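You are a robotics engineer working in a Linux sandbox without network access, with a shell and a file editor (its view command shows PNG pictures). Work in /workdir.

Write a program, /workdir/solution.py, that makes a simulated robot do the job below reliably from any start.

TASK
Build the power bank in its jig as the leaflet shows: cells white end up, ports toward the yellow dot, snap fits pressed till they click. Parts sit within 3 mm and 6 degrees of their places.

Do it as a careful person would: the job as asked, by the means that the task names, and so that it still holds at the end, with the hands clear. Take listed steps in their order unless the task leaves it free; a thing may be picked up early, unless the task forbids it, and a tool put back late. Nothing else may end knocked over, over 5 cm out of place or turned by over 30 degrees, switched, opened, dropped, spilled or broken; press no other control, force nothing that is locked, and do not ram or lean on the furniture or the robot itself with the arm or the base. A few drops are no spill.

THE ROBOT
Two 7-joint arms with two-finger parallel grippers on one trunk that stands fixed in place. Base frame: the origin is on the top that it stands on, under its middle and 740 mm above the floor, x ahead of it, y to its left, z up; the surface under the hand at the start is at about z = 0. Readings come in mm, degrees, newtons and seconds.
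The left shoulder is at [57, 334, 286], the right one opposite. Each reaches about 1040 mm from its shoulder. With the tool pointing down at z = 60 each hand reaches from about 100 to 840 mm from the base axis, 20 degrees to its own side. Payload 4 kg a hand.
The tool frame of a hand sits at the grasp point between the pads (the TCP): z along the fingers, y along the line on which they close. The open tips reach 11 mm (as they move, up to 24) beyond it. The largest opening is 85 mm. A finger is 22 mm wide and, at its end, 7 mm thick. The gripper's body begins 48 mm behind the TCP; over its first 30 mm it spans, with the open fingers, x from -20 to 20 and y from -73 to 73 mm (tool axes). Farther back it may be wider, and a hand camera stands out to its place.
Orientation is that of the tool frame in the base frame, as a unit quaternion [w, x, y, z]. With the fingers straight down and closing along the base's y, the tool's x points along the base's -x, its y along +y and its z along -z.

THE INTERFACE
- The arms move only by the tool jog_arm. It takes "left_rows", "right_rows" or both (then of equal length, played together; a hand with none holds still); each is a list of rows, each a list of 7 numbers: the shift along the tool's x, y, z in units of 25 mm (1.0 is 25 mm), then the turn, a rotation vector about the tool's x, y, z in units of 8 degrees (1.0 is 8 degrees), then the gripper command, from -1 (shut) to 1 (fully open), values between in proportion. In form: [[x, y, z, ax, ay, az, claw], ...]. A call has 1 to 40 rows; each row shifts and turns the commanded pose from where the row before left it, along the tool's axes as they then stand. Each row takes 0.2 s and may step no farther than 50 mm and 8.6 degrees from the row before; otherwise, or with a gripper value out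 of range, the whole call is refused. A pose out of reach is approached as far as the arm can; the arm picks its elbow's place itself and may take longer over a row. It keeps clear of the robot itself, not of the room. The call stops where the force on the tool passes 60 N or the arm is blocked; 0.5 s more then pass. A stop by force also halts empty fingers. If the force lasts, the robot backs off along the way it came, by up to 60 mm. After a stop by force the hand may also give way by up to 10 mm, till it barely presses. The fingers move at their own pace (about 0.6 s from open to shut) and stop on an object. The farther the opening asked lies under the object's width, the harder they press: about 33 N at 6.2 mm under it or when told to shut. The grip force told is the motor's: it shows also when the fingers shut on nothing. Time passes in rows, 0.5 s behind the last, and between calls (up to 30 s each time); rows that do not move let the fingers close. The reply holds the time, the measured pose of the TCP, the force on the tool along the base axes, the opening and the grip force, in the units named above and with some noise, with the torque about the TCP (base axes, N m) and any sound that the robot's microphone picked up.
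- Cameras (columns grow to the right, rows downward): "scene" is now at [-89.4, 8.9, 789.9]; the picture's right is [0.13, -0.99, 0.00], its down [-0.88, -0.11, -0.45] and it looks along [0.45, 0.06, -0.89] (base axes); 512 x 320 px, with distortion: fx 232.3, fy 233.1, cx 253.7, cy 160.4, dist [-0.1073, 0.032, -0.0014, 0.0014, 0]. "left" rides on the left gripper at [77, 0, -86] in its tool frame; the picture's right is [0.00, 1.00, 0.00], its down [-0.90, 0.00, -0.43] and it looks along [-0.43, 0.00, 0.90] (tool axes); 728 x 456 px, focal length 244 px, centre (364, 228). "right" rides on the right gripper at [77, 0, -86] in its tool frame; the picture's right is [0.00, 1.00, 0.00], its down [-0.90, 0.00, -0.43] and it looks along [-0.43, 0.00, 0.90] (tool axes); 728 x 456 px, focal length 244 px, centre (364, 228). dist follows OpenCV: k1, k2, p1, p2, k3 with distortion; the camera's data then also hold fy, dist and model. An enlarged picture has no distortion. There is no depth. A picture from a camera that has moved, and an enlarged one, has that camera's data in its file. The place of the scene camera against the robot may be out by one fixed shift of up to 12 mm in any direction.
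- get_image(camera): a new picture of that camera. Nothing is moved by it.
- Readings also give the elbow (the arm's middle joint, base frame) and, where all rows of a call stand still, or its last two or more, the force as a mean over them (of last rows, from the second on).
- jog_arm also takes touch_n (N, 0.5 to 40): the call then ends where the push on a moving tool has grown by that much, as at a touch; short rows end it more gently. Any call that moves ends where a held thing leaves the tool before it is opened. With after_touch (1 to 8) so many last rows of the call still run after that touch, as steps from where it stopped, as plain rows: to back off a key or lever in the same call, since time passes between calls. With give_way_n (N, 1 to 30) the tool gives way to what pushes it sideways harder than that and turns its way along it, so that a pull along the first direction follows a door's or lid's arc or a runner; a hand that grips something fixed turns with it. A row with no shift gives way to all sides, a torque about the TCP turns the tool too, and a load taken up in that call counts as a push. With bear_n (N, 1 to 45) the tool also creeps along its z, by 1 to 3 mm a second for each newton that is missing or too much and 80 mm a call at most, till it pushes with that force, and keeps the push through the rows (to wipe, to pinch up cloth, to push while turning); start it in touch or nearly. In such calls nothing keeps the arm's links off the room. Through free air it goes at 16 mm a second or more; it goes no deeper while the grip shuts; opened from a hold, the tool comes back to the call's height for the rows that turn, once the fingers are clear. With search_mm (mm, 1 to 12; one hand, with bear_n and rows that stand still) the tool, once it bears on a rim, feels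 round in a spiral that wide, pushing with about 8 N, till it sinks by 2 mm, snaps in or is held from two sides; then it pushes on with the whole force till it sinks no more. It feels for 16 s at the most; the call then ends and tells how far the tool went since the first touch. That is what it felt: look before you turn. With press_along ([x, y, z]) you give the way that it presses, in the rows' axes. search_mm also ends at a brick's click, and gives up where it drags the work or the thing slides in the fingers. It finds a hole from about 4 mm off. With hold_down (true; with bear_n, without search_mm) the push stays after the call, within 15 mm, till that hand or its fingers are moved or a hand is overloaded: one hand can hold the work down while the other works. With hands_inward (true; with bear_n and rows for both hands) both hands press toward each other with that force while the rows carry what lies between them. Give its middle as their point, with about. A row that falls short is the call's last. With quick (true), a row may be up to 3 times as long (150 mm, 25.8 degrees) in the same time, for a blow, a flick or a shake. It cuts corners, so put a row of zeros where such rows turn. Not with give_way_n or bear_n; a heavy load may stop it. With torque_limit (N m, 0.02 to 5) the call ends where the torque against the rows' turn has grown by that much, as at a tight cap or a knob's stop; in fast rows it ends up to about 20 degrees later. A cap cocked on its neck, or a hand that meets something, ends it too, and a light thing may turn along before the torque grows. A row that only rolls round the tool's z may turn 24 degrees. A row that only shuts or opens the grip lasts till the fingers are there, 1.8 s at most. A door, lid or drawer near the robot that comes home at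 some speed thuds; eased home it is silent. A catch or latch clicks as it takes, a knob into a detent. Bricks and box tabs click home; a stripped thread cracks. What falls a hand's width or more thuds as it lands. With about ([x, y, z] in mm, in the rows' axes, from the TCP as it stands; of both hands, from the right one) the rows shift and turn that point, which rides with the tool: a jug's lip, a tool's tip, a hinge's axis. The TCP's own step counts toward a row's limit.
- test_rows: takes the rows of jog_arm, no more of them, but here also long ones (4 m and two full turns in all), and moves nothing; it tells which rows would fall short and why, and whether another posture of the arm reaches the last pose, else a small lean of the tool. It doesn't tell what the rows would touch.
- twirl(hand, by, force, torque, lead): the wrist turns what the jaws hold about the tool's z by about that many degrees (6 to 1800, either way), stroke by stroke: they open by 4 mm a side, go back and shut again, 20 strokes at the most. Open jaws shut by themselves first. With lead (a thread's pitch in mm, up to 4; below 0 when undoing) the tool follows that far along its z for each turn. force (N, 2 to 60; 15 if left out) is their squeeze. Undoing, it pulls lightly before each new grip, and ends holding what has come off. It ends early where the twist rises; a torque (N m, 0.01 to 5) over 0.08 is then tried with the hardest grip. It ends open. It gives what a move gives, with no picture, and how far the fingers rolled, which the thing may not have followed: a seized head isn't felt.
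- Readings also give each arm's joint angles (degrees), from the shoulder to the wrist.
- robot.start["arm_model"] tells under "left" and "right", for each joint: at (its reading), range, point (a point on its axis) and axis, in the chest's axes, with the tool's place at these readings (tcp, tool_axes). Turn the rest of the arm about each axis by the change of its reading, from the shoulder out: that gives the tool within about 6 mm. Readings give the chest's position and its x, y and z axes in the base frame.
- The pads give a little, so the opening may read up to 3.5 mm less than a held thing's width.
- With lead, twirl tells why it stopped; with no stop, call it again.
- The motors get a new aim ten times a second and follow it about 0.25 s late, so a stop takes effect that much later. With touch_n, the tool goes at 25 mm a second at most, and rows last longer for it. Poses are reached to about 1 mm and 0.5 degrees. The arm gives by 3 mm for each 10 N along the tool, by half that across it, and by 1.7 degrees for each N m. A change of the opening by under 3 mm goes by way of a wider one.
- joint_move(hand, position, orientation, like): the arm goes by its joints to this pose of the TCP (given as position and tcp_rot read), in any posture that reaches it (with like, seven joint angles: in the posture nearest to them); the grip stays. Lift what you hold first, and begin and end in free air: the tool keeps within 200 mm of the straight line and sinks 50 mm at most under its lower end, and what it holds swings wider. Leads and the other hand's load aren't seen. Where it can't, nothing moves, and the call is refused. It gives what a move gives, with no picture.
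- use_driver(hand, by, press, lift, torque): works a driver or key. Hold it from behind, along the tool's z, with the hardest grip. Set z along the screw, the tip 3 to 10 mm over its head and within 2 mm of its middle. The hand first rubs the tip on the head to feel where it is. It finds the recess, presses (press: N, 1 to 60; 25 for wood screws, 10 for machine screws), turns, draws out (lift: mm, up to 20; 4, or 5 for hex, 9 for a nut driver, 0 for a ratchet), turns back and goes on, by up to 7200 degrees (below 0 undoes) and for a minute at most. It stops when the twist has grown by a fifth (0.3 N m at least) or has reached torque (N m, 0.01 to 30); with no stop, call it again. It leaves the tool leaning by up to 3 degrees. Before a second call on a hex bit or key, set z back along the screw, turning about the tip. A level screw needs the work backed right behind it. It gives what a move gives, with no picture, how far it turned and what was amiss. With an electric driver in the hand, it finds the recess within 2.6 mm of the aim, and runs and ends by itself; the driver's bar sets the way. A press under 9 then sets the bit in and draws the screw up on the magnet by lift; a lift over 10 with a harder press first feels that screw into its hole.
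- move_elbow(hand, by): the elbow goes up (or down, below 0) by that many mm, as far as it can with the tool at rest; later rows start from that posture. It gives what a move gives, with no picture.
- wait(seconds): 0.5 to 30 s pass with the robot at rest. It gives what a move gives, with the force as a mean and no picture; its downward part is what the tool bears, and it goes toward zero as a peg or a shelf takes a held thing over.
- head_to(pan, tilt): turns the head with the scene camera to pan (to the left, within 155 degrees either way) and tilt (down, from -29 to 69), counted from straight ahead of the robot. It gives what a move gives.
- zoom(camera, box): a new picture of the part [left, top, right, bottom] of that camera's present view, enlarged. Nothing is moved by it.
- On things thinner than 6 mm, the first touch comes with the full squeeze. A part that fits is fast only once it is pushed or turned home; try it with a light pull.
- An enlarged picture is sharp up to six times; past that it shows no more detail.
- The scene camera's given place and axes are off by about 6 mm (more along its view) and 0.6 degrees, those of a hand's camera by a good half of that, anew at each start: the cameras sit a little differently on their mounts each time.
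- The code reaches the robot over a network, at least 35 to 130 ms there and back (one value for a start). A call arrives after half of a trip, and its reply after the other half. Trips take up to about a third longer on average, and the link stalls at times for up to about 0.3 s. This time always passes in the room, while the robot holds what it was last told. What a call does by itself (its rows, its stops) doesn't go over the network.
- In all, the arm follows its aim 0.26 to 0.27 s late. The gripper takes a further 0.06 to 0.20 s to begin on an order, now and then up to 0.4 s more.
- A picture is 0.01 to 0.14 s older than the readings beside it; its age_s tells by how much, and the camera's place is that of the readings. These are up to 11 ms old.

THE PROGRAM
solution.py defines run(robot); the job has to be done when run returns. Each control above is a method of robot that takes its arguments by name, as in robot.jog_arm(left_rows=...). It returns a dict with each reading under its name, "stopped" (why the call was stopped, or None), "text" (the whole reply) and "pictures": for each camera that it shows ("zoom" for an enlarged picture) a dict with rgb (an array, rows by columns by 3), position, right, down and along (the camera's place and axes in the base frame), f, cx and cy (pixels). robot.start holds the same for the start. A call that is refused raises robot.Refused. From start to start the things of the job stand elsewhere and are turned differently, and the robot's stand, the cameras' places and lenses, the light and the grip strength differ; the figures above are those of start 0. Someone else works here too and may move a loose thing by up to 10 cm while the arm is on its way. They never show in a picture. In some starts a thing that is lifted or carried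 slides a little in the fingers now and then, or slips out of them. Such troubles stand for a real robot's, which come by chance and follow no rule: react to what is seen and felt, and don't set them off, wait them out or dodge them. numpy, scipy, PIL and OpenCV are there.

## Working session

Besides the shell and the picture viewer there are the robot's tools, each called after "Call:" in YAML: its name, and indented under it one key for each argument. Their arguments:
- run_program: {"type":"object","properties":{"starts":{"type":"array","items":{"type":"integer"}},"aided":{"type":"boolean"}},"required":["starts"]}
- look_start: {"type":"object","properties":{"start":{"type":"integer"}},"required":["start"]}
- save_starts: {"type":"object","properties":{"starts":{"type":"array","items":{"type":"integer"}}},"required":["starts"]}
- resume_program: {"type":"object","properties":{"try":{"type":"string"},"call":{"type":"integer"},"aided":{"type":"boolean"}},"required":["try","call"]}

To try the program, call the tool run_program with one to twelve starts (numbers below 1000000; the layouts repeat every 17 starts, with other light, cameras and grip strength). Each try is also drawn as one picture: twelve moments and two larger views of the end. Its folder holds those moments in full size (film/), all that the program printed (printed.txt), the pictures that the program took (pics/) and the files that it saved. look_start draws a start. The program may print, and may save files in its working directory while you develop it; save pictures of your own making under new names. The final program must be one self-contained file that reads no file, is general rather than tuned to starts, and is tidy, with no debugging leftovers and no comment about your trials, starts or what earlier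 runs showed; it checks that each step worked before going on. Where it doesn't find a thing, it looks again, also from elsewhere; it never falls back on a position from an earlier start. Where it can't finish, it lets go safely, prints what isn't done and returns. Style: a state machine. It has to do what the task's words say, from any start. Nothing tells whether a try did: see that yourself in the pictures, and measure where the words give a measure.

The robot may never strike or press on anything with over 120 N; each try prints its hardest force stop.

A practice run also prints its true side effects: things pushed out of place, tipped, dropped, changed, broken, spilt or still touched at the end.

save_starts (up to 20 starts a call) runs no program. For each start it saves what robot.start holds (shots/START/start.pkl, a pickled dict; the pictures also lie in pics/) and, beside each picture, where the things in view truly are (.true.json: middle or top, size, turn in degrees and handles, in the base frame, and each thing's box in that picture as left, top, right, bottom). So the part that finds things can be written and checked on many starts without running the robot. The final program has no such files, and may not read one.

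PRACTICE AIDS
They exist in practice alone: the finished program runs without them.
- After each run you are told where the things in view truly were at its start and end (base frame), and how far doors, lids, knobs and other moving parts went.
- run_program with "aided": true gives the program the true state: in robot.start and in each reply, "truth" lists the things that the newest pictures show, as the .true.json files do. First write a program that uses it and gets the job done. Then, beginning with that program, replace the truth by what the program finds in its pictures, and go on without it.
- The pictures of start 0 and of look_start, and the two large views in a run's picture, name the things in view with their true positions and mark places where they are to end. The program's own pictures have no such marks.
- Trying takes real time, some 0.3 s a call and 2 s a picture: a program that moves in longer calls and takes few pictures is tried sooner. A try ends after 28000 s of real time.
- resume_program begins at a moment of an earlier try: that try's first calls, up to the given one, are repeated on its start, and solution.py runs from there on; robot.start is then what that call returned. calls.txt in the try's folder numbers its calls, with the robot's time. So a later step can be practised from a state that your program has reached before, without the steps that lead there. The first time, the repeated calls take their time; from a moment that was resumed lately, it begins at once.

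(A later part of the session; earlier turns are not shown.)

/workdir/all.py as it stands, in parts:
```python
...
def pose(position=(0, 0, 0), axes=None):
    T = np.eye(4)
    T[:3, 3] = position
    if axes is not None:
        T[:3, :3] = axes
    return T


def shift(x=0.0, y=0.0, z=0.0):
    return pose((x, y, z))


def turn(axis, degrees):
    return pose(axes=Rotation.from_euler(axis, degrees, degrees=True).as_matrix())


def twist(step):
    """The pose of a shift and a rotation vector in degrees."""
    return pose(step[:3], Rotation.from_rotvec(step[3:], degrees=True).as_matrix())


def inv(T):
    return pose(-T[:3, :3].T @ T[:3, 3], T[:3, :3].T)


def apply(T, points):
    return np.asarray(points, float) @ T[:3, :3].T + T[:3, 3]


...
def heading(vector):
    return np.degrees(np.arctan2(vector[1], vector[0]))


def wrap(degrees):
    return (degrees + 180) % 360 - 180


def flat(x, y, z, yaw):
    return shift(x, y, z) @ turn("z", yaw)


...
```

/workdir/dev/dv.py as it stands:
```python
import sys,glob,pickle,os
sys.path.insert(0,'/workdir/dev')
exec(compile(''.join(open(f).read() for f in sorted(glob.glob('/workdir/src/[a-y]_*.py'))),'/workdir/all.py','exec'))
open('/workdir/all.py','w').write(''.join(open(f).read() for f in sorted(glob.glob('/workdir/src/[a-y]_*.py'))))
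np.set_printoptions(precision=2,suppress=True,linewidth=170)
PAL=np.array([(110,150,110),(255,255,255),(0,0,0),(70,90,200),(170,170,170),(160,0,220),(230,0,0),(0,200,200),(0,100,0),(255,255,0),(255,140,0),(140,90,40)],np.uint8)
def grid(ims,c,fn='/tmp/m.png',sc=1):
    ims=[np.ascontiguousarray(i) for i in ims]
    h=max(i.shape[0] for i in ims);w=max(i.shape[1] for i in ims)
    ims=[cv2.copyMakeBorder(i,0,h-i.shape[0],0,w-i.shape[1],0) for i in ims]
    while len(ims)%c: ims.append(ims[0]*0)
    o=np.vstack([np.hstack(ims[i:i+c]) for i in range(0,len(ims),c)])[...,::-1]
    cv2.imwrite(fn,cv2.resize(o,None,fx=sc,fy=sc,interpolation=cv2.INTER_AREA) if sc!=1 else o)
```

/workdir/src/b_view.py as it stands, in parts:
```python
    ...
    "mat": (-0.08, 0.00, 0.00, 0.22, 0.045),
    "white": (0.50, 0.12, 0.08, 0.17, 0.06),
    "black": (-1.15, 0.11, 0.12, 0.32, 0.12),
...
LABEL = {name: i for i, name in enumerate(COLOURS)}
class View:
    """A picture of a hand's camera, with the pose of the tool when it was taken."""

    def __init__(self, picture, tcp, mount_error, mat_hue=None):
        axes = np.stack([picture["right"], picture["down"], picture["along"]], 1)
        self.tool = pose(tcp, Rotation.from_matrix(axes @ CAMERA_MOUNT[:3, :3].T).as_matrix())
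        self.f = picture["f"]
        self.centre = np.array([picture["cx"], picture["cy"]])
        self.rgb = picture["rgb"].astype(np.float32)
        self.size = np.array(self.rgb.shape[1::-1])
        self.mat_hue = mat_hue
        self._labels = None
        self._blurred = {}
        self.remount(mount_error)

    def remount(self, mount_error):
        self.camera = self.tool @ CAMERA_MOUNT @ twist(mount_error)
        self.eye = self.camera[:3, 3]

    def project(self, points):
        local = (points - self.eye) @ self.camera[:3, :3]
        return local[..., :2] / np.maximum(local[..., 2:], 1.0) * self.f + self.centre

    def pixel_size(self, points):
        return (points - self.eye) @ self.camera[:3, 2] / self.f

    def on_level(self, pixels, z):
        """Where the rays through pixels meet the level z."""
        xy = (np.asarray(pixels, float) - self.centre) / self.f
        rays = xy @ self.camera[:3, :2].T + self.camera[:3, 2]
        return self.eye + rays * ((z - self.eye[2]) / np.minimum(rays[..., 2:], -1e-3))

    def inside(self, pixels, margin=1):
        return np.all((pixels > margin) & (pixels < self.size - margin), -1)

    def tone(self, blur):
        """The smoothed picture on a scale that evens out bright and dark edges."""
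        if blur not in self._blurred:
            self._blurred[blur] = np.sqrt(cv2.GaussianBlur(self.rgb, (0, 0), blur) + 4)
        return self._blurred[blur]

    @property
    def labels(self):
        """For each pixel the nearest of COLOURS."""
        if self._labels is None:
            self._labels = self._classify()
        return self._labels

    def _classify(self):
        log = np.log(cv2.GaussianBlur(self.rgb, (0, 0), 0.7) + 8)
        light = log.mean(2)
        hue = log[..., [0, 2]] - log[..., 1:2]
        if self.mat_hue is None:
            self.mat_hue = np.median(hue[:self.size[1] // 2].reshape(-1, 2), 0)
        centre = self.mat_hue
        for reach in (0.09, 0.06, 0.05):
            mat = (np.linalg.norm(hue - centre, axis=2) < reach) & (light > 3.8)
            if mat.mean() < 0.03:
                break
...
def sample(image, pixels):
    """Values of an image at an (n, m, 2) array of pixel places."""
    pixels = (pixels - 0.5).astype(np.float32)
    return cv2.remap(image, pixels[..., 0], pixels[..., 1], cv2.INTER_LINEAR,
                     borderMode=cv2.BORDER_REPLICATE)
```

View /tmp/m.png

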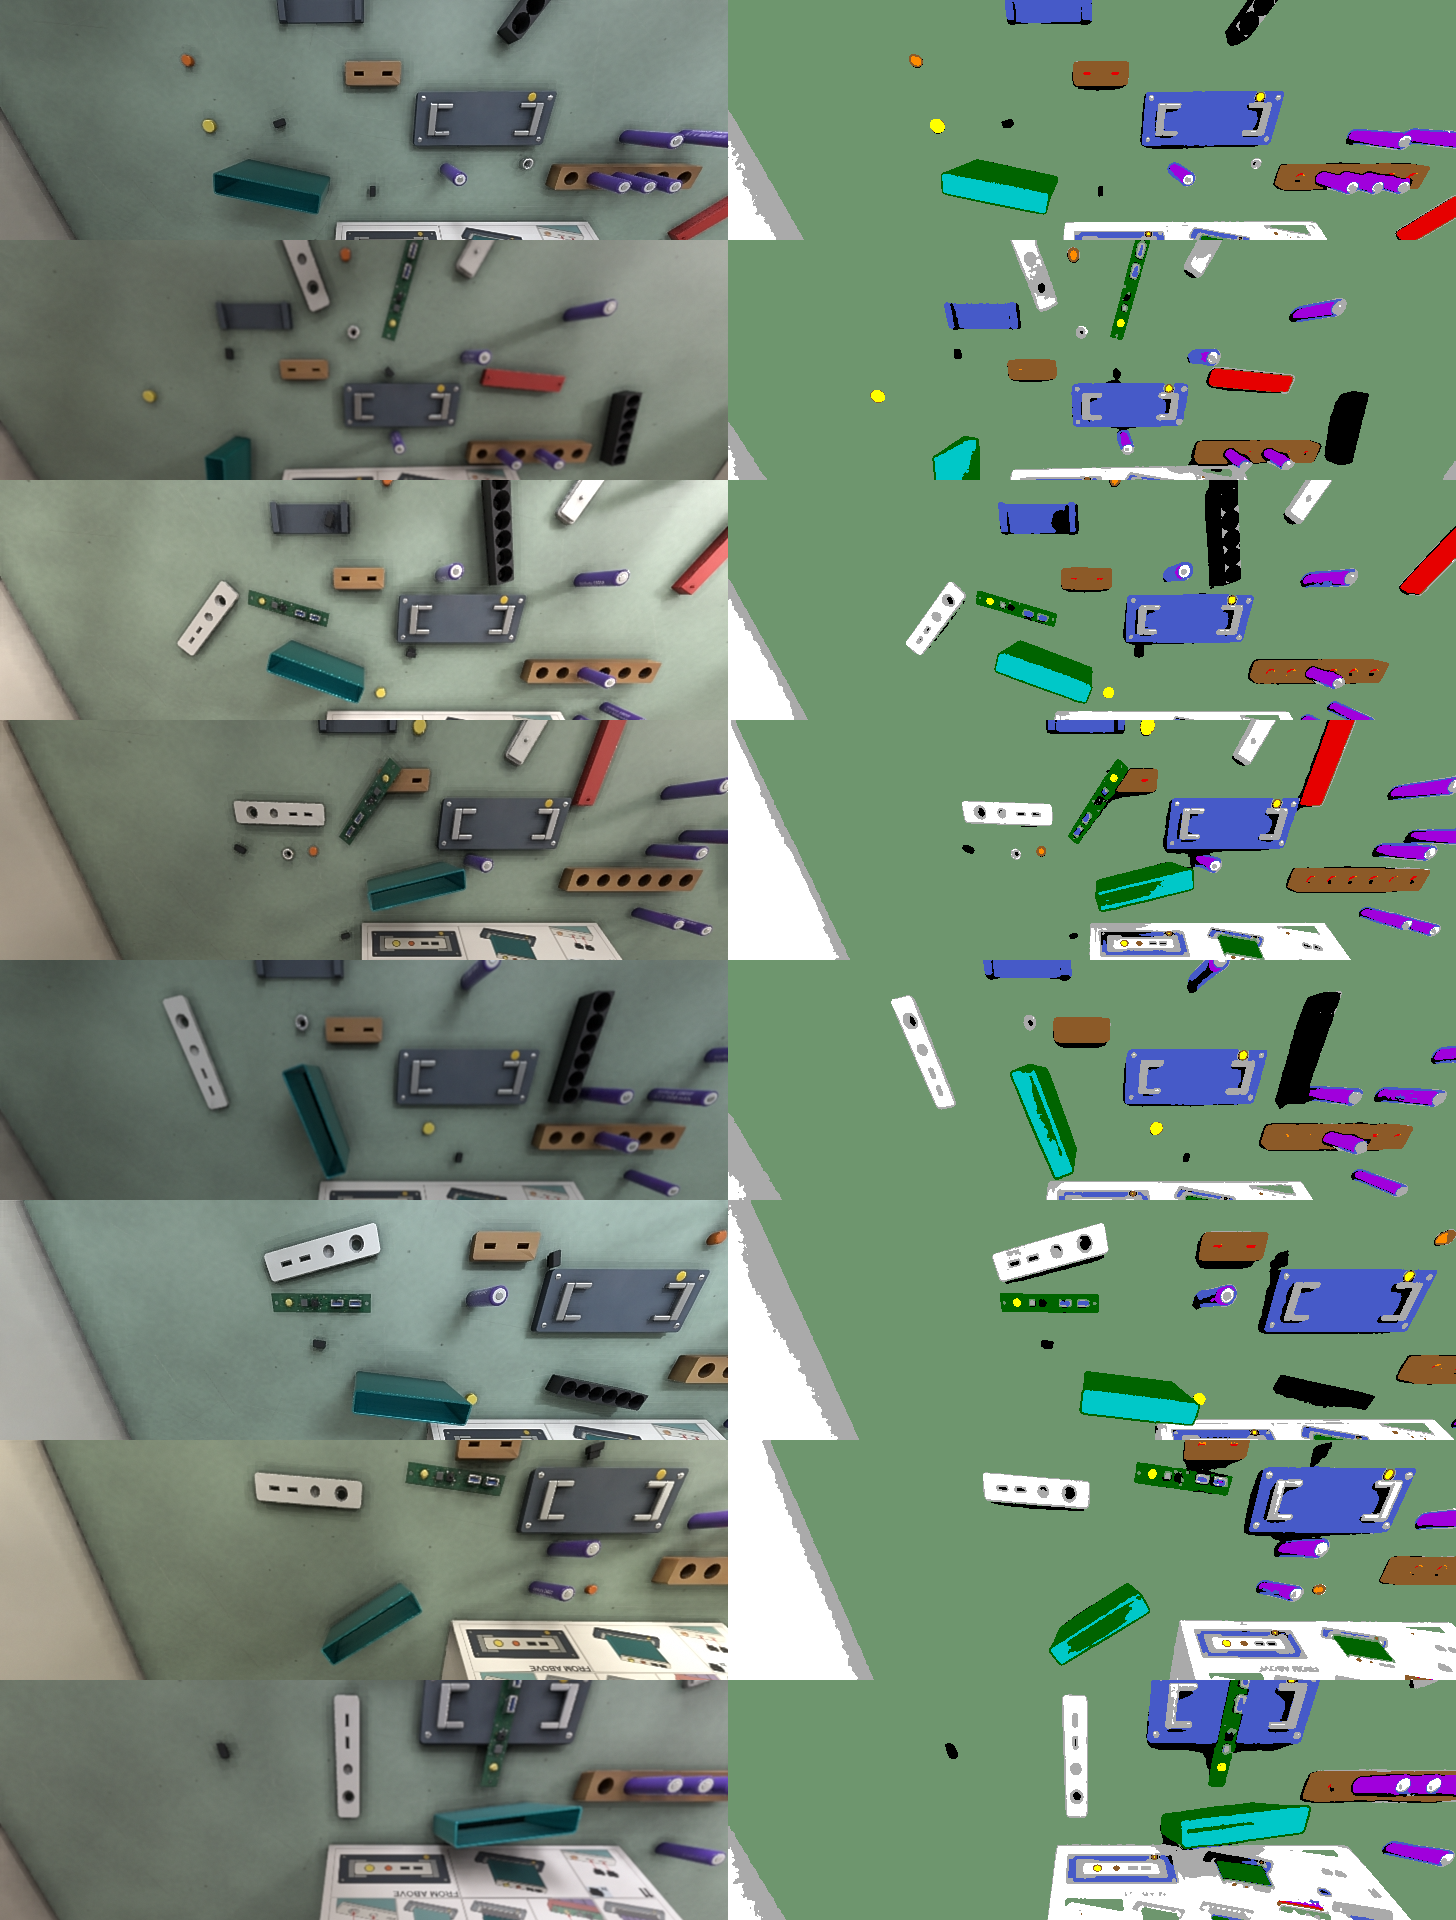

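```bash
cd /workdir; cat > src/c_models.py <<'EOF'
# ------------------------------------------------------------------ shapes

class Prism:
    """An upright prism with rounded corners; a hole is only its rims."""

    def __init__(self, length, width, z0, z1, x=0.0, y=0.0, r=0.0, hole=False, rims=(0, 1)):
        self.z, self.hole, self.rims = (z0, z1), hole, rims
        self.middle, self.half = np.array([x, y]), np.array([length, width]) / 2
        points, normals = [], []
        core = self.half - r
        signs = np.array([(1, 1), (-1, 1), (-1, -1), (1, -1)])
        spacing = 2.5 if length > 40 else 1.2
        for k in range(4):
            for angle in (np.arange(r * 1.3 // 1) + 0.5) / max(r * 1.3 // 1, 1) if r > 1.6 else ():
                normal = np.array([np.cos((k + angle) * np.pi / 2), np.sin((k + angle) * np.pi / 2)])
                points.append(signs[k] * core + r * normal)
                normals.append(normal)
            a, b = signs[k] * core, signs[(k + 1) % 4] * core
            normal = (signs[k] + signs[(k + 1) % 4]) / 2
            count = int(np.linalg.norm(b - a) / spacing)
            for t in (np.arange(count) + 0.5) / max(count, 1):
                points.append(a + t * (b - a) + r * normal)
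                normals.append(normal)
        self.outline = np.reshape(points, (-1, 2)) + self.middle
        self.normals = np.reshape(normals, (-1, 2))
        angles = np.arange(16) * np.pi / 8 if r > 1.6 else np.arange(4) * np.pi / 2
        sides = np.c_[np.cos(angles), np.sin(angles)]
        self.core, self.r = signs * core + self.middle, r
        self.planes = np.r_[np.c_[sides, 0 * angles], [[0, 0, 1], [0, 0, -1]]]
        self.offsets = np.r_[(sides @ self.core.T).max(1) + r, z1, -z0]
        ring = (self.core[:, None] + r * sides).reshape(-1, 2)
        ring = cv2.convexHull(ring.astype(np.float32))[:, 0] if r > 1.6 else signs * self.half + self.middle
        self.corners = np.array([(*p, z) for z in self.z for p in ring])

    def edges(self, eye):
        """Points and directions of the edges that face the eye."""
        facing = ((eye[:2] - self.outline) * self.normals).sum(1) > 0
        along = np.c_[-self.normals[:, 1], self.normals[:, 0], np.zeros(len(facing))]
        points, directions = [np.zeros((0, 3))], [np.zeros((0, 3))]
        for rim in self.rims:
            seen = (eye[2] > self.z[1] if rim else eye[2] < self.z[0]) | (facing & (not self.hole))
            points.append(np.c_[self.outline, np.full(len(seen), self.z[rim])][seen])
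            directions.append(along[seen])
        heights = np.arange(self.z[0] + 1.5, self.z[1] - 1, 1.5)
        if not self.hole and len(heights):
            for corner in self._tangent_corners(eye):
                points.append(np.c_[np.tile(corner, (len(heights), 1)), heights])
                directions.append(np.tile([0.0, 0, 1], (len(heights), 1)))
        return np.concatenate(points), np.concatenate(directions)

    def _tangent_corners(self, eye):
        away = self.core - eye[:2]
        distance = np.linalg.norm(away, axis=1)
        if np.all(abs(eye[:2] - self.middle) < self.half + 1):
            return []
        base = heading(self.middle - eye[:2])
        found = []
        for side in (1, -1):
            angles = side * wrap(heading(away.T) - base) + np.degrees(np.arcsin(np.minimum(self.r / distance, 1)))
            k = angles.argmax()
            normal = np.radians(base + side * (angles[k] + 90))
            found.append(self.core[k] + self.r * np.array([np.cos(normal), np.sin(normal)]))
        return found

    def hides(self, points, eye, margin):
        """Which points lie behind the prism, grown by margin, as seen from the eye."""
        start = points @ self.planes.T - self.offsets - margin
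        slope = (eye - points) @ self.planes.T
        t = -start / np.where(abs(slope) < 1e-9, 1e-9, slope)
        enter = np.where(slope < -1e-9, t, 0).max(1)
        leave = np.where(slope < -1e-9, 1, t).min(1)
        return np.maximum(enter, 0) < leave


def disc(diameter, z0, z1, x=0.0, y=0.0, **options):
    return Prism(diameter, diameter, z0, z1, x, y, diameter / 2, **options)


@dataclass(eq=False)
class Kind:
    """A kind of thing.  Its origin is the middle of its underside, x points to the ports."""
    name: str
    size: tuple
    colours: tuple
    prisms: list
    seat: float = 0.0          # height of its underside over the jig's plate when built in
    places: tuple = (0.0,)     # where along the jig it belongs
    symmetry: int = 180        # the turn after which it looks the same; 0 if it is round
    spots: tuple = ()          # (x, y, z, colours): what tells it from a like thing
    solids: list = field(init=False)

    def __post_init__(self):
        self.solids = [p for p in self.prisms if not p.hole]
        self.corners = np.concatenate([p.corners for p in self.solids])
        self.middle = np.array([0, 0, self.size[2] / 2])


PITCH = 20.5
POCKETS = tuple(PITCH * (k - 2.5) for k in range(6))
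PORTS, SWITCH, LAMP = (42.0, 20.0), -8.0, -40.0
PLATE_TOP = 12.0
PALE, DARK = ("white", "steel"), ("black", "steel", "mat", "shadow", "green", "slate")

JIG = Kind("jig", (182, 68, 17), ("slate", "steel", "white"), [
    Prism(182, 68, 0, PLATE_TOP, r=3),
    disc(10, PLATE_TOP, PLATE_TOP, 60, 27, hole=True),
    *[disc(6, PLATE_TOP, 12.6, x, y, hole=True) for x in (-84, 84) for y in (-26, 26)],
    *[Prism(10, 40, PLATE_TOP, 17, x, r=1) for x in (-70.5, 70.5)],
    *[Prism(20, 5.5, PLATE_TOP, 16, x, y, r=1) for x in (-55.5, 55.5) for y in (-17.2, 17.2)],
], symmetry=360, spots=((60, 27, PLATE_TOP, ("yellow",)),))

BOTTOM_CAP = Kind("bottom cap", (130, 28, 14), PALE, [
    Prism(130, 28, 0, 5, r=3), Prism(125, 23, 5, 9, r=1), *[disc(5.4, 9, 13, x) for x in (-41, 41)],
], spots=tuple((x, 0, 9, ("white",)) for x in (-20, -8, 8, 20)))

BLACK_HOLDER = Kind("black cell holder", (125, 23, 25), ("black",), [
    Prism(125, 22.7, 0, 25, r=2), *[disc(20, 25, 25, x, hole=True, rims=(1,)) for x in POCKETS],
], seat=9)

CELL = Kind("cell", (18.2, 18.2, 66), ("purple",), [
    disc(18.3, 0, 65), disc(13.4, 65, 65, hole=True, rims=(1,)), disc(7.6, 65, 66, rims=(1,)),
], seat=14, places=POCKETS, symmetry=0, spots=((5.3, 0, 65, PALE), (-5.3, 0, 65, PALE),
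                                               (0, 5.3, 65, PALE), (0, -5.3, 65, PALE)))

RED_HOLDER = Kind("red cell holder", (125, 23.3, 18.5), ("red",), [
    Prism(125, 23.3, 0, 14, r=0.5), *[disc(3.4, 14, 17.5, x) for x in (-56, 56)],
    *[disc(20, 0, 0, x, hole=True, rims=(0,)) for x in POCKETS],
], seat=70)

BOARD = Kind("charge board", (122, 21, 13), ("green",), [
    Prism(122, 21, 0, 1.6), *[Prism(14, 6.5, 1.6, 13, x) for x in PORTS],
    Prism(8, 8, 1.6, 5.6, SWITCH), Prism(8, 8, 1.6, 5.6, -22, r=1), disc(7.8, 1.6, 5.6, LAMP),
    *[disc(4.2, 0, 1.6, x, hole=True) for x in (-56, 56)],
], seat=84, symmetry=360, spots=((LAMP, 0, 5, ("yellow",)),))

REFLECTOR = Kind("torch reflector", (14.7, 14.7, 11), PALE + ("black",), [
    disc(14.7, 0, 11), disc(11, 11, 11, hole=True, rims=(1,)), disc(8.4, 0, 0, hole=True, rims=(0,)),
], seat=85.6, places=(LAMP,), symmetry=0)

SLEEVE = Kind("sleeve", (130, 28, 92), ("teal",), [
    Prism(130, 28, 0, 92, r=3), Prism(126, 24, 0, 92, r=1, hole=True),
], seat=5)

TOP_CAP = Kind("top cap", (130, 28, 10), PALE, [
    Prism(130, 27.8, 3, 10, r=3), Prism(125, 23, 0, 3, r=1),
    *[Prism(13, 5, 3, 10, x, hole=True) for x in PORTS],
    disc(12.6, 10, 10, SWITCH, hole=True, rims=(1,)), disc(16.6, 10, 10, LAMP, hole=True, rims=(1,)),
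], seat=94, symmetry=360, spots=((20, 0, 10, DARK), (LAMP, 5, 10, DARK), (LAMP, -5, 10, DARK),
                                 (-20, 0, 10, ("white",)), (42, 5.5, 10, ("white",))))

LENS = Kind("torch lens", (15.8, 15.8, 9), ("yellow",), [disc(15.8, 0, 9)],
            seat=99, places=(LAMP,), symmetry=0)

BUTTON = Kind("button", (11.9, 11.9, 9), ("orange",), [disc(11.9, 0, 9)],
              seat=99, places=(SWITCH,), symmetry=0)

STOPPER = Kind("dust stopper", (16, 9.2, 14), ("black",), [
    Prism(16, 9.2, 5.5, 14, r=1), Prism(12.2, 4.4, 0, 5.5, r=0.5),
], seat=98.5, places=PORTS)

LEAFLET_STEPS = (BOTTOM_CAP, BLACK_HOLDER, CELL, RED_HOLDER, BOARD, REFLECTOR, SLEEVE, TOP_CAP,
                 LENS, BUTTON, STOPPER)


def finger_reach(opening):
    """How far the finger tips stand out past the TCP."""
    return float(np.interp(opening, [0, 9, 17, 25, 35, 42, 64, 85],
                           [23.8, 24.4, 24.4, 24.0, 23.3, 22.1, 17.9, 10.8]))


def hand_boxes(opening):
    """The hand in its tool frame, as rows of x0, x1, y0, y1, z0, z1."""
    tip, y = finger_reach(opening), opening / 2
    finger = [(-11, 11, y, y + 7, tip - 38, tip), (-11, 11, y, y + 14, tip - 42, tip - 6.5),
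              (-16, 16, y, y + 20, tip - 46, tip - 35), (-18, 18, y, y + 33, -60, tip - 40),
              (-20, 20, min(y, 12), min(y + 45, 73), -60, tip - 58)]
    body = [(-20, 20, -73, 73, -100, -48), (-40, 40, -42, 42, -330, -98), (-57, -20, -16, 16, -125, -83),
            (60, 101, -15, 15, -130, -82), (30, 82, -48, 48, -180, -134)]
    return np.array(finger + [(a, b, -d, -c, e, f) for a, b, c, d, e, f in finger] + body, float)


def hand_prisms(opening):
    """What of the hand its own camera sees."""
    return [Prism(b - a, d - c, e, f, (a + b) / 2, (c + d) / 2)
            for a, b, c, d, e, f in hand_boxes(opening)[:11]]


EOF
cat > src/d_fit.py <<'EOF'
# ------------------------------------------------------------------ fitting shapes to edges

def visible_edges(kind, T, view, cover=()):
    """The edges of a thing at pose T that a view shows; cover lists (prisms, pose) in the way."""
    eye = apply(inv(T), view.eye)
    points, directions = map(np.concatenate, zip(*[p.edges(eye) for p in kind.prisms]))
    seen = view.inside(view.project(apply(T, points)), 4)
    for solid in kind.solids:
        seen &= ~solid.hides(points, eye, -0.35)
    for prisms, place, margin in [(view.hand, view.tool, 0.7), *[(p, at, 0.3) for p, at in cover]]:
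        back = inv(place)
        local, local_eye = apply(back @ T, points), apply(back, view.eye)
        for solid in prisms:
            seen &= ~solid.hides(local, local_eye, margin)
    return points[seen], directions[seen]


def edge_pixels(points, directions, T, view):
    """Pixel places of edge points, the edges' normals in the picture, and mm per pixel."""
    world = apply(T, points)
    pixels = view.project(world)
    along = view.project(apply(T, points + 0.1 * directions)) - pixels
    along /= np.linalg.norm(along, axis=1, keepdims=True) + 1e-9
    return pixels, np.c_[-along[:, 1], along[:, 0]], view.pixel_size(world)


def find_edges(view, pixels, normals, scale, reach):
    """The way along each normal to the likeliest edge (pixels), and that edge's strength."""
    span = max(reach / np.median(scale), 1.0)
    steps = np.arange(-int(4 * span) - 3, int(4 * span) + 4) * 0.5
    line = pixels[:, None] + steps[:, None] * normals[:, None]
    aside = np.c_[normals[:, 1], -normals[:, 0]][:, None] * 1.5
    tone = view.tone(0.8)
    profile = (sample(tone, line - aside) + sample(tone, line) + sample(tone, line + aside)) / 3
    slope = np.linalg.norm(profile[:, 2:] - profile[:, :-2], axis=2)
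    left, here, right = slope[:, :-2], slope[:, 1:-1], slope[:, 2:]
    steps = steps[2:-2]
    merit = np.sqrt(here) * (here >= left) * (here > right) * np.exp(-0.5 * (steps / span) ** 2)
    best = np.arange(len(pixels)), merit.argmax(1)
    curve = np.minimum(left[best] - 2 * here[best] + right[best], -1e-6)
    offset = steps[best[1]] + np.clip(0.25 * (left[best] - right[best]) / curve, -0.25, 0.25)
    return offset, here[best] * (merit[best] > 0)


def edge_weights(strength):
    return np.clip(strength / 0.3 - 0.15, 0, 1)


@dataclass
class Fit:
    pose: np.ndarray
    support: float      # share of the expected edges that were found in their places
    count: int          # number of edge points in view


def fit_edges(kind, T, views, freedom, frame=None, cover=(), reaches=(2.0, 1.4, 1.0, 0.7, 0.5, 0.4)):
    """Refines the pose T.  freedom holds how far it may shift and turn about each axis of frame."""
    if frame is None:
        frame = pose(apply(T, kind.middle), turn("z", heading(T[:3, 0]))[:3, :3])
    freedom = np.asarray(freedom, float)
    free = np.flatnonzero(freedom)
    local, step = inv(frame) @ T, np.zeros(6)
    support, count = 0.0, 0
    for reach in reaches:
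        now = frame @ twist(step) @ local
        nudged = [frame @ twist(step + 0.05 * np.eye(6)[k]) @ local for k in free]
        rows, misses, weights, slack = [], [], [], []
        for view in views:
            points, directions = visible_edges(kind, now, view, cover)
            if len(points) < 4:
                continue
            pixels, normals, scale = edge_pixels(points, directions, now, view)
            offset, strength = find_edges(view, pixels, normals, scale, reach)
            rows.append(np.stack([((view.project(apply(N, points)) - pixels) * normals).sum(1) * scale / 0.05
                                  for N in nudged], 1))
            misses.append(offset * scale)
            weights.append(edge_weights(strength))
            slack.append(np.maximum(0.45, 0.8 * scale))
        if not rows:
            return Fit(T, 0.0, 0)
        J, miss, weight, slack = map(np.concatenate, (rows, misses, weights, slack))
        prior = 0.5 / freedom[free] ** 2
        change = np.zeros(len(free))
        for _ in range(5):
            w = weight / (1 + ((miss - J @ change) / np.maximum(0.5 * reach, 0.5 * slack)) ** 2) ** 2
            change = np.linalg.solve(J.T @ (J * w[:, None]) + np.diag(prior), J.T @ (w * miss) - prior * step[free])
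        step[free] += change
        support = float(np.mean(np.minimum(2 * weight, 1) * (abs(miss - J @ change) < slack)))
        count = len(miss)
    return Fit(frame @ twist(step) @ local, support, count)


def scan_edges(kind, poses, view, blur, cover=()):
    """How well the picture's edges bear out each of many poses near the first."""
    points, directions = visible_edges(kind, poses[0], view, cover)
    if len(points) < 4:
        return np.zeros(len(poses))
    _, normals, scale = edge_pixels(points, directions, poses[0], view)
    sigma = max(round(blur / np.median(scale), 1), 0.8)
    tone = view.tone(sigma)
    pixels = view.project(np.einsum("kij,nj->kni", poses[:, :3, :3], points) + poses[:, None, :3, 3])
    step = sample(tone, pixels + sigma * normals) - sample(tone, pixels - sigma * normals)
    return np.tanh(np.linalg.norm(step, axis=2) / 1.2).mean(1)


def calibrate(views, jig, cover=()):
    """Finds the jig's pose and each camera's error on its mount from views of the jig by hand."""
    sides = list(views)
    unknown = np.zeros(3 + 6 * len(sides))
    seen = []
    for side in sides:
        for view in views[side]:
            seen.append((sides.index(side), view, fit_jig(view, jig, cover)))
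    seen = [(k, view, fit.pose) for k, view, fit in seen if fit.support > 0.4]
    marks = np.array([(x, y, PLATE_TOP) for x in (-80, 0, 80) for y in (-28, 28)], float)
    targets = [view.project(apply(T, marks)) for _, view, T in seen]

    def misses(values):
        T = jig @ flat(values[0], values[1], 0, values[2])
        out = [values[3:] * np.tile([0.01] * 3 + [0.1] * 3, len(sides))]
        for (k, view, _), target in zip(seen, targets):
            view.remount(values[3 + 6 * k:9 + 6 * k])
            world = apply(T, marks)
            out.append(((view.project(world) - target) * view.pixel_size(world)[:, None]).ravel())
        return np.concatenate(out)

    result = least_squares(misses, unknown, loss="soft_l1", f_scale=0.3)
    values = result.x
    misses(values)
    errors = {side: values[3 + 6 * k:9 + 6 * k] for k, side in enumerate(sides)}
    used = min(sum(k == i for k, _, _ in seen) for i in range(len(sides)))
    return jig @ flat(values[0], values[1], 0, values[2]), errors, used, float(np.sqrt(np.mean(result.fun ** 2)))


def fit_jig(view, jig, cover=()):
    """The jig's pose as one view of an uncalibrated camera shows it."""
    for span, step, turns, blur in ((18, 2, (0, -2, 2), 1.5), (3, 1, (0, -1, 1, -0.5, 0.5), 0.8)):
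        offsets = sorted(np.arange(-span, span + 0.1, step), key=abs)
        poses = np.array([jig @ shift(x, y) @ spin @ shift(z=z) for z in (0, -4, 4)
                          for spin in [turn("z", a) for a in turns] for x in offsets for y in offsets])
        jig = poses[scan_edges(JIG, poses, view, blur, cover).argmax()]
    return fit_edges(JIG, jig, [view], (9, 9, 9, 1, 1, 3), cover=cover)


EOF
cat > src/e_find.py <<'EOF'
# ------------------------------------------------------------------ finding things by outline

def outline(kind, T, view):
    """The convex outline of a thing in a picture."""
    return cv2.convexHull(view.project(apply(T, kind.corners)).astype(np.float32))[:, 0]


def paint(image, polygon, value):
    cv2.fillConvexPoly(image, np.round((polygon - 0.5) * 8).astype(np.int32), value, shift=3)
    return image


def resting(kind, tilt):
    """The pose of a thing turned by tilt, with its middle over the origin, on the table."""
    T = tilt @ shift(*-kind.middle)
    return shift(z=-apply(T, kind.corners)[:, 2].min()) @ T


def match_outline(kind, rests, view, own, other, near, radius):
    """The pose near a pixel whose outline best covers the pixels own; other ones may hide it."""
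    size = float(view.pixel_size(view.on_level(near, kind.size[2] / 2)))
    zoom = min(1.0, size / (1.8 if kind.size[0] > 40 else 0.7))
    reach = radius + 0.65 * np.linalg.norm(kind.size) / size + 8 / zoom
    corner = np.floor(near - reach)
    side = int(2 * reach * zoom) + 2
    warp = np.float32([[zoom, 0, (0.5 - corner[0]) * zoom - 0.5], [0, zoom, (0.5 - corner[1]) * zoom - 0.5]])
    own = cv2.warpAffine(own.astype(np.float32), warp, (side, side))
    other = cv2.warpAffine(other.astype(np.float32), warp, (side, side), borderValue=1)
    inner = own - np.clip(1 - own - other, 0, 1)
    rim = int(np.clip(3 * zoom / size, 2, 4))

    def best_of(rest, yaws, pixel, radius):
        height = apply(rest, kind.middle)[2]
        x, y, _ = view.on_level(pixel, height)
        found = []
        for yaw in yaws:
            polygon = (outline(kind, flat(x, y, 0, yaw) @ rest, view) - pixel) * zoom
            anchor = np.ceil(-polygon.min(0)) + rim + 1
            shape = (polygon.max(0) + anchor + rim + 2).astype(int)
            if shape.max() > 2 * side:
                continue
            body = paint(np.zeros(shape[::-1], np.float32), polygon + anchor + 0.5, 1)
            ring = cv2.dilate(body, np.ones((2 * rim + 1,) * 2)) - body
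            at = tuple(anchor.astype(int))
            score = (cv2.filter2D(inner, -1, body / body.sum(), anchor=at, borderType=cv2.BORDER_CONSTANT)
                     - cv2.filter2D(own, -1, 0.8 * ring / ring.sum(), anchor=at, borderType=cv2.BORDER_CONSTANT))
            middle = (pixel - corner) * zoom
            low = np.maximum(middle - radius * zoom - 1, 0).astype(int)
            window = score[low[1]:int(middle[1] + radius * zoom) + 2, low[0]:int(middle[0] + radius * zoom) + 2]
            if window.size:
                _, value, _, place = cv2.minMaxLoc(window)
                found.append((value, yaw, (low + place + 0.5) / zoom + corner))
        return max(found, key=lambda f: f[0], default=(-1, 0, pixel))

    results = []
    for rest in rests:
        round_on_top = not kind.symmetry and abs(rest[2, 2]) > 0.9
        step = 7.5 if np.linalg.norm(kind.size) > 40 else 20
        _, yaw, pixel = best_of(rest, [0] if round_on_top else np.arange(0, 180, step), near, radius)
        score, yaw, pixel = best_of(rest, [0] if round_on_top else yaw + step * np.linspace(-0.8, 0.8, 9),
                                    pixel, 8 / size)
        x, y, _ = view.on_level(pixel, apply(rest, kind.middle)[2])
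        results.append((score, flat(x, y, 0, yaw) @ rest))
    return results


def blobs(mask, view, least_area):
    """Middles and radii (pixels) of the patches of a mask, largest first."""
    count, _, stats, _ = cv2.connectedComponentsWithStats(mask.astype(np.uint8))
    found = []
    for left, top, width, height, area in sorted(stats[1:count].tolist(), key=lambda s: -s[4]):
        middle = np.array([left + width / 2, top + height / 2])
        if area * view.pixel_size(view.on_level(middle, 10)) ** 2 > least_area:
            found.append((middle, max(width, height) / 2))
    return found


def spot_share(kind, T, view):
    """The share of a thing's telltale spots that have their colours."""
    if not kind.spots:
        return 1.0
    around = np.array([(0, 0, 0), (1, 1, 0), (1, -1, 0), (-1, 1, 0), (-1, -1, 0)]) * 1.0
    shares = []
    for *point, colours in kind.spots:
        pixels = view.project(apply(T, point + around))
        if view.inside(pixels).all():
            u, v = pixels.astype(int).T
            shares.append(np.isin(view.labels[v, u], [LABEL[c] for c in colours]).mean())
    return float(np.mean(shares)) if shares else 0.0


def find_jig(view):
    """The jig's rough pose in a view, with a score, or None."""
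    own = view.mask(*JIG.colours) & ~view.hand_mask
    other = ~view.mask("mat", "shadow") | view.hand_mask
    best = None
    for middle, radius in blobs(view.mask("slate") & ~view.hand_mask, view, 1500)[:5]:
        if np.linalg.norm(view.on_level(middle, 0)[:2]) > 900:
            continue
        (score, T), = match_outline(JIG, [np.eye(4)], view, own, other, middle, radius)
        for T in (T, T @ turn("z", 180)):
            dot = view.project(apply(T, [60, 27, PLATE_TOP]))
            span = int(5 / view.pixel_size(T[:3, 3])) + 1
            u, v = dot.astype(int)
            if view.inside(dot, span) and view.mask("yellow")[v - span:v + span, u - span:u + span].mean() > 0.1:
                if score > 0.55 and (best is None or score > best[0]):
                    best = score, T
    return best


EOF
python3 - <<'EOF'
s=open('src/b_view.py').read()
s=s.replace("def __init__(self, picture, tcp, mount_error, mat_hue=None):","def __init__(self, picture, tcp, opening, mount_error, mat_hue=None):")
s=s.replace("        self.mat_hue = mat_hue\n","        self.mat_hue = mat_hue\n        self.hand = hand_prisms(opening)\n",1)
s=s.replace("    @property\n    def labels",'''    @property
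    def hand_mask(self):
        mask = np.zeros(self.size[::-1], np.uint8)
        for solid in self.hand:
            pixels = np.clip(self.project(apply(self.tool, solid.corners)), -9000, 9000)
            paint(mask, cv2.convexHull(pixels.astype(np.float32))[:, 0], 1)
        return cv2.dilate(mask, np.ones((int(self.f / 25) | 1,) * 2)) > 0

    @property
    def labels''')
s=s.replace('''    "white": (0.50''','''    "shadow": (-0.70, 0.02, -0.02, 0.25, 0.06),
    "white": (0.50''')
open('src/b_view.py','w').write(s)
s=open('dev/dv.py').read()
s=s.replace("(110,150,110),","(110,150,110),(70,100,70),")
s+='''
def draw(im,kind,T,v,col=(255,0,0),cover=()):
    P,D=visible_edges(kind,T,v,cover)
    for u,w in v.project(apply(T,P)): cv2.circle(im,(int((u-.5)*8),int((w-.5)*8)),6,col,-1,cv2.LINE_AA,3)
    return im
def img(v,g=.75): return ((v.rgb/255)**g*255).astype(np.uint8).copy()
'''
open('dev/dv.py','w').write(s)
EOF
cat > dev/t.py <<'EOF'
from dv import *
import time
for s in range(17):
    st=pickle.load(open(f'shots/{s}/start.pkl','rb'));o=[];t=time.time()
    for h in ('left','right'):
        v=View(st['pictures'][h],st[h+'_position'],85,np.zeros(6))
        r=find_jig(v);o.append(r and (round(r[0],2),r[1][:2,3].round(),round(heading(r[1][:3,0]))))
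    print(s,o,round(time.time()-t,1))
D=pickle.load(open('runs/006_start0/cal.pkl','rb'))
V={'left':[],'right':[]}
for h,pic,(tp,tR),j in D: V[h].append(View(pic,tp,85,np.zeros(6)))
t=time.time();J,E,n,rms=calibrate(V,flat(375,26,0,91));print(J[:3,3],heading(J[:3,0]),E,n,rms,time.time()-t)
grid([draw(img(v),JIG,J,v) for v in V['right'][:3]+V['left'][9:10]],2)
EOF
python3 dev/t.py
```

```text
0 [(0.86, array([376.,  28.]), 90), (0.89, array([376.,  39.]), 90)] 4.2
1 [(0.83, array([380.,  32.]), 90), (0.9, array([377.,  26.]), 90)] 3.9
2 [(0.87, array([335.,  82.]), 90), (0.8, array([331.,  81.]), 88)] 3.7
3 [(0.78, array([384., 137.]), 90), (0.87, array([377., 128.]), 90)] 3.0
4 [None, (0.9, array([381., -65.]), 90)] 3.0
5 [None, (0.89, array([378.,  31.]), 90)] 2.7
6 [(0.83, array([384., -66.]), 90), (0.71, array([385., -81.]), 90)] 3.6
7 [(0.88, array([381., -74.]), 90), (0.87, array([381., -65.]), 90)] 3.0
8 [(0.89, array([379., -24.]), 90), (0.83, array([383., -24.]), 90)] 2.8
9 [(0.76, array([383., 229.]), 92), (0.86, array([379., 235.]), 90)] 2.2
10 [(0.85, array([ 376., -173.]), 90), (0.77, array([ 384., -177.]), 90)] 3.6
11 [(0.84, array([ 386., -169.]), 92), (0.78, array([ 379., -168.]), 88)] 2.7
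12 [None, None] 3.6
13 [(0.83, array([377., 129.]), 90), (0.88, array([378., 143.]), 90)] 4.5
14 [None, (0.84, array([ 375., -115.]), 90)] 3.8
15 [(0.84, array([379.,  19.]), 90), (0.91, array([383.,  25.]), 90)] 3.6
16 [(0.83, array([376.,  30.]), 90), (0.89, array([377.,  27.]), 90)] 4.0
[379.93  30.2    0.  ] 89.98862968919104 {'left': array([-0.39,  0.2 ,  3.89,  0.01,  0.27, -0.36]), 'right': array([-5.5 ,  3.23,  1.6 , -0.05, -0.42,  0.19])} 11 0.31826164440372434 61.18447279930115
```

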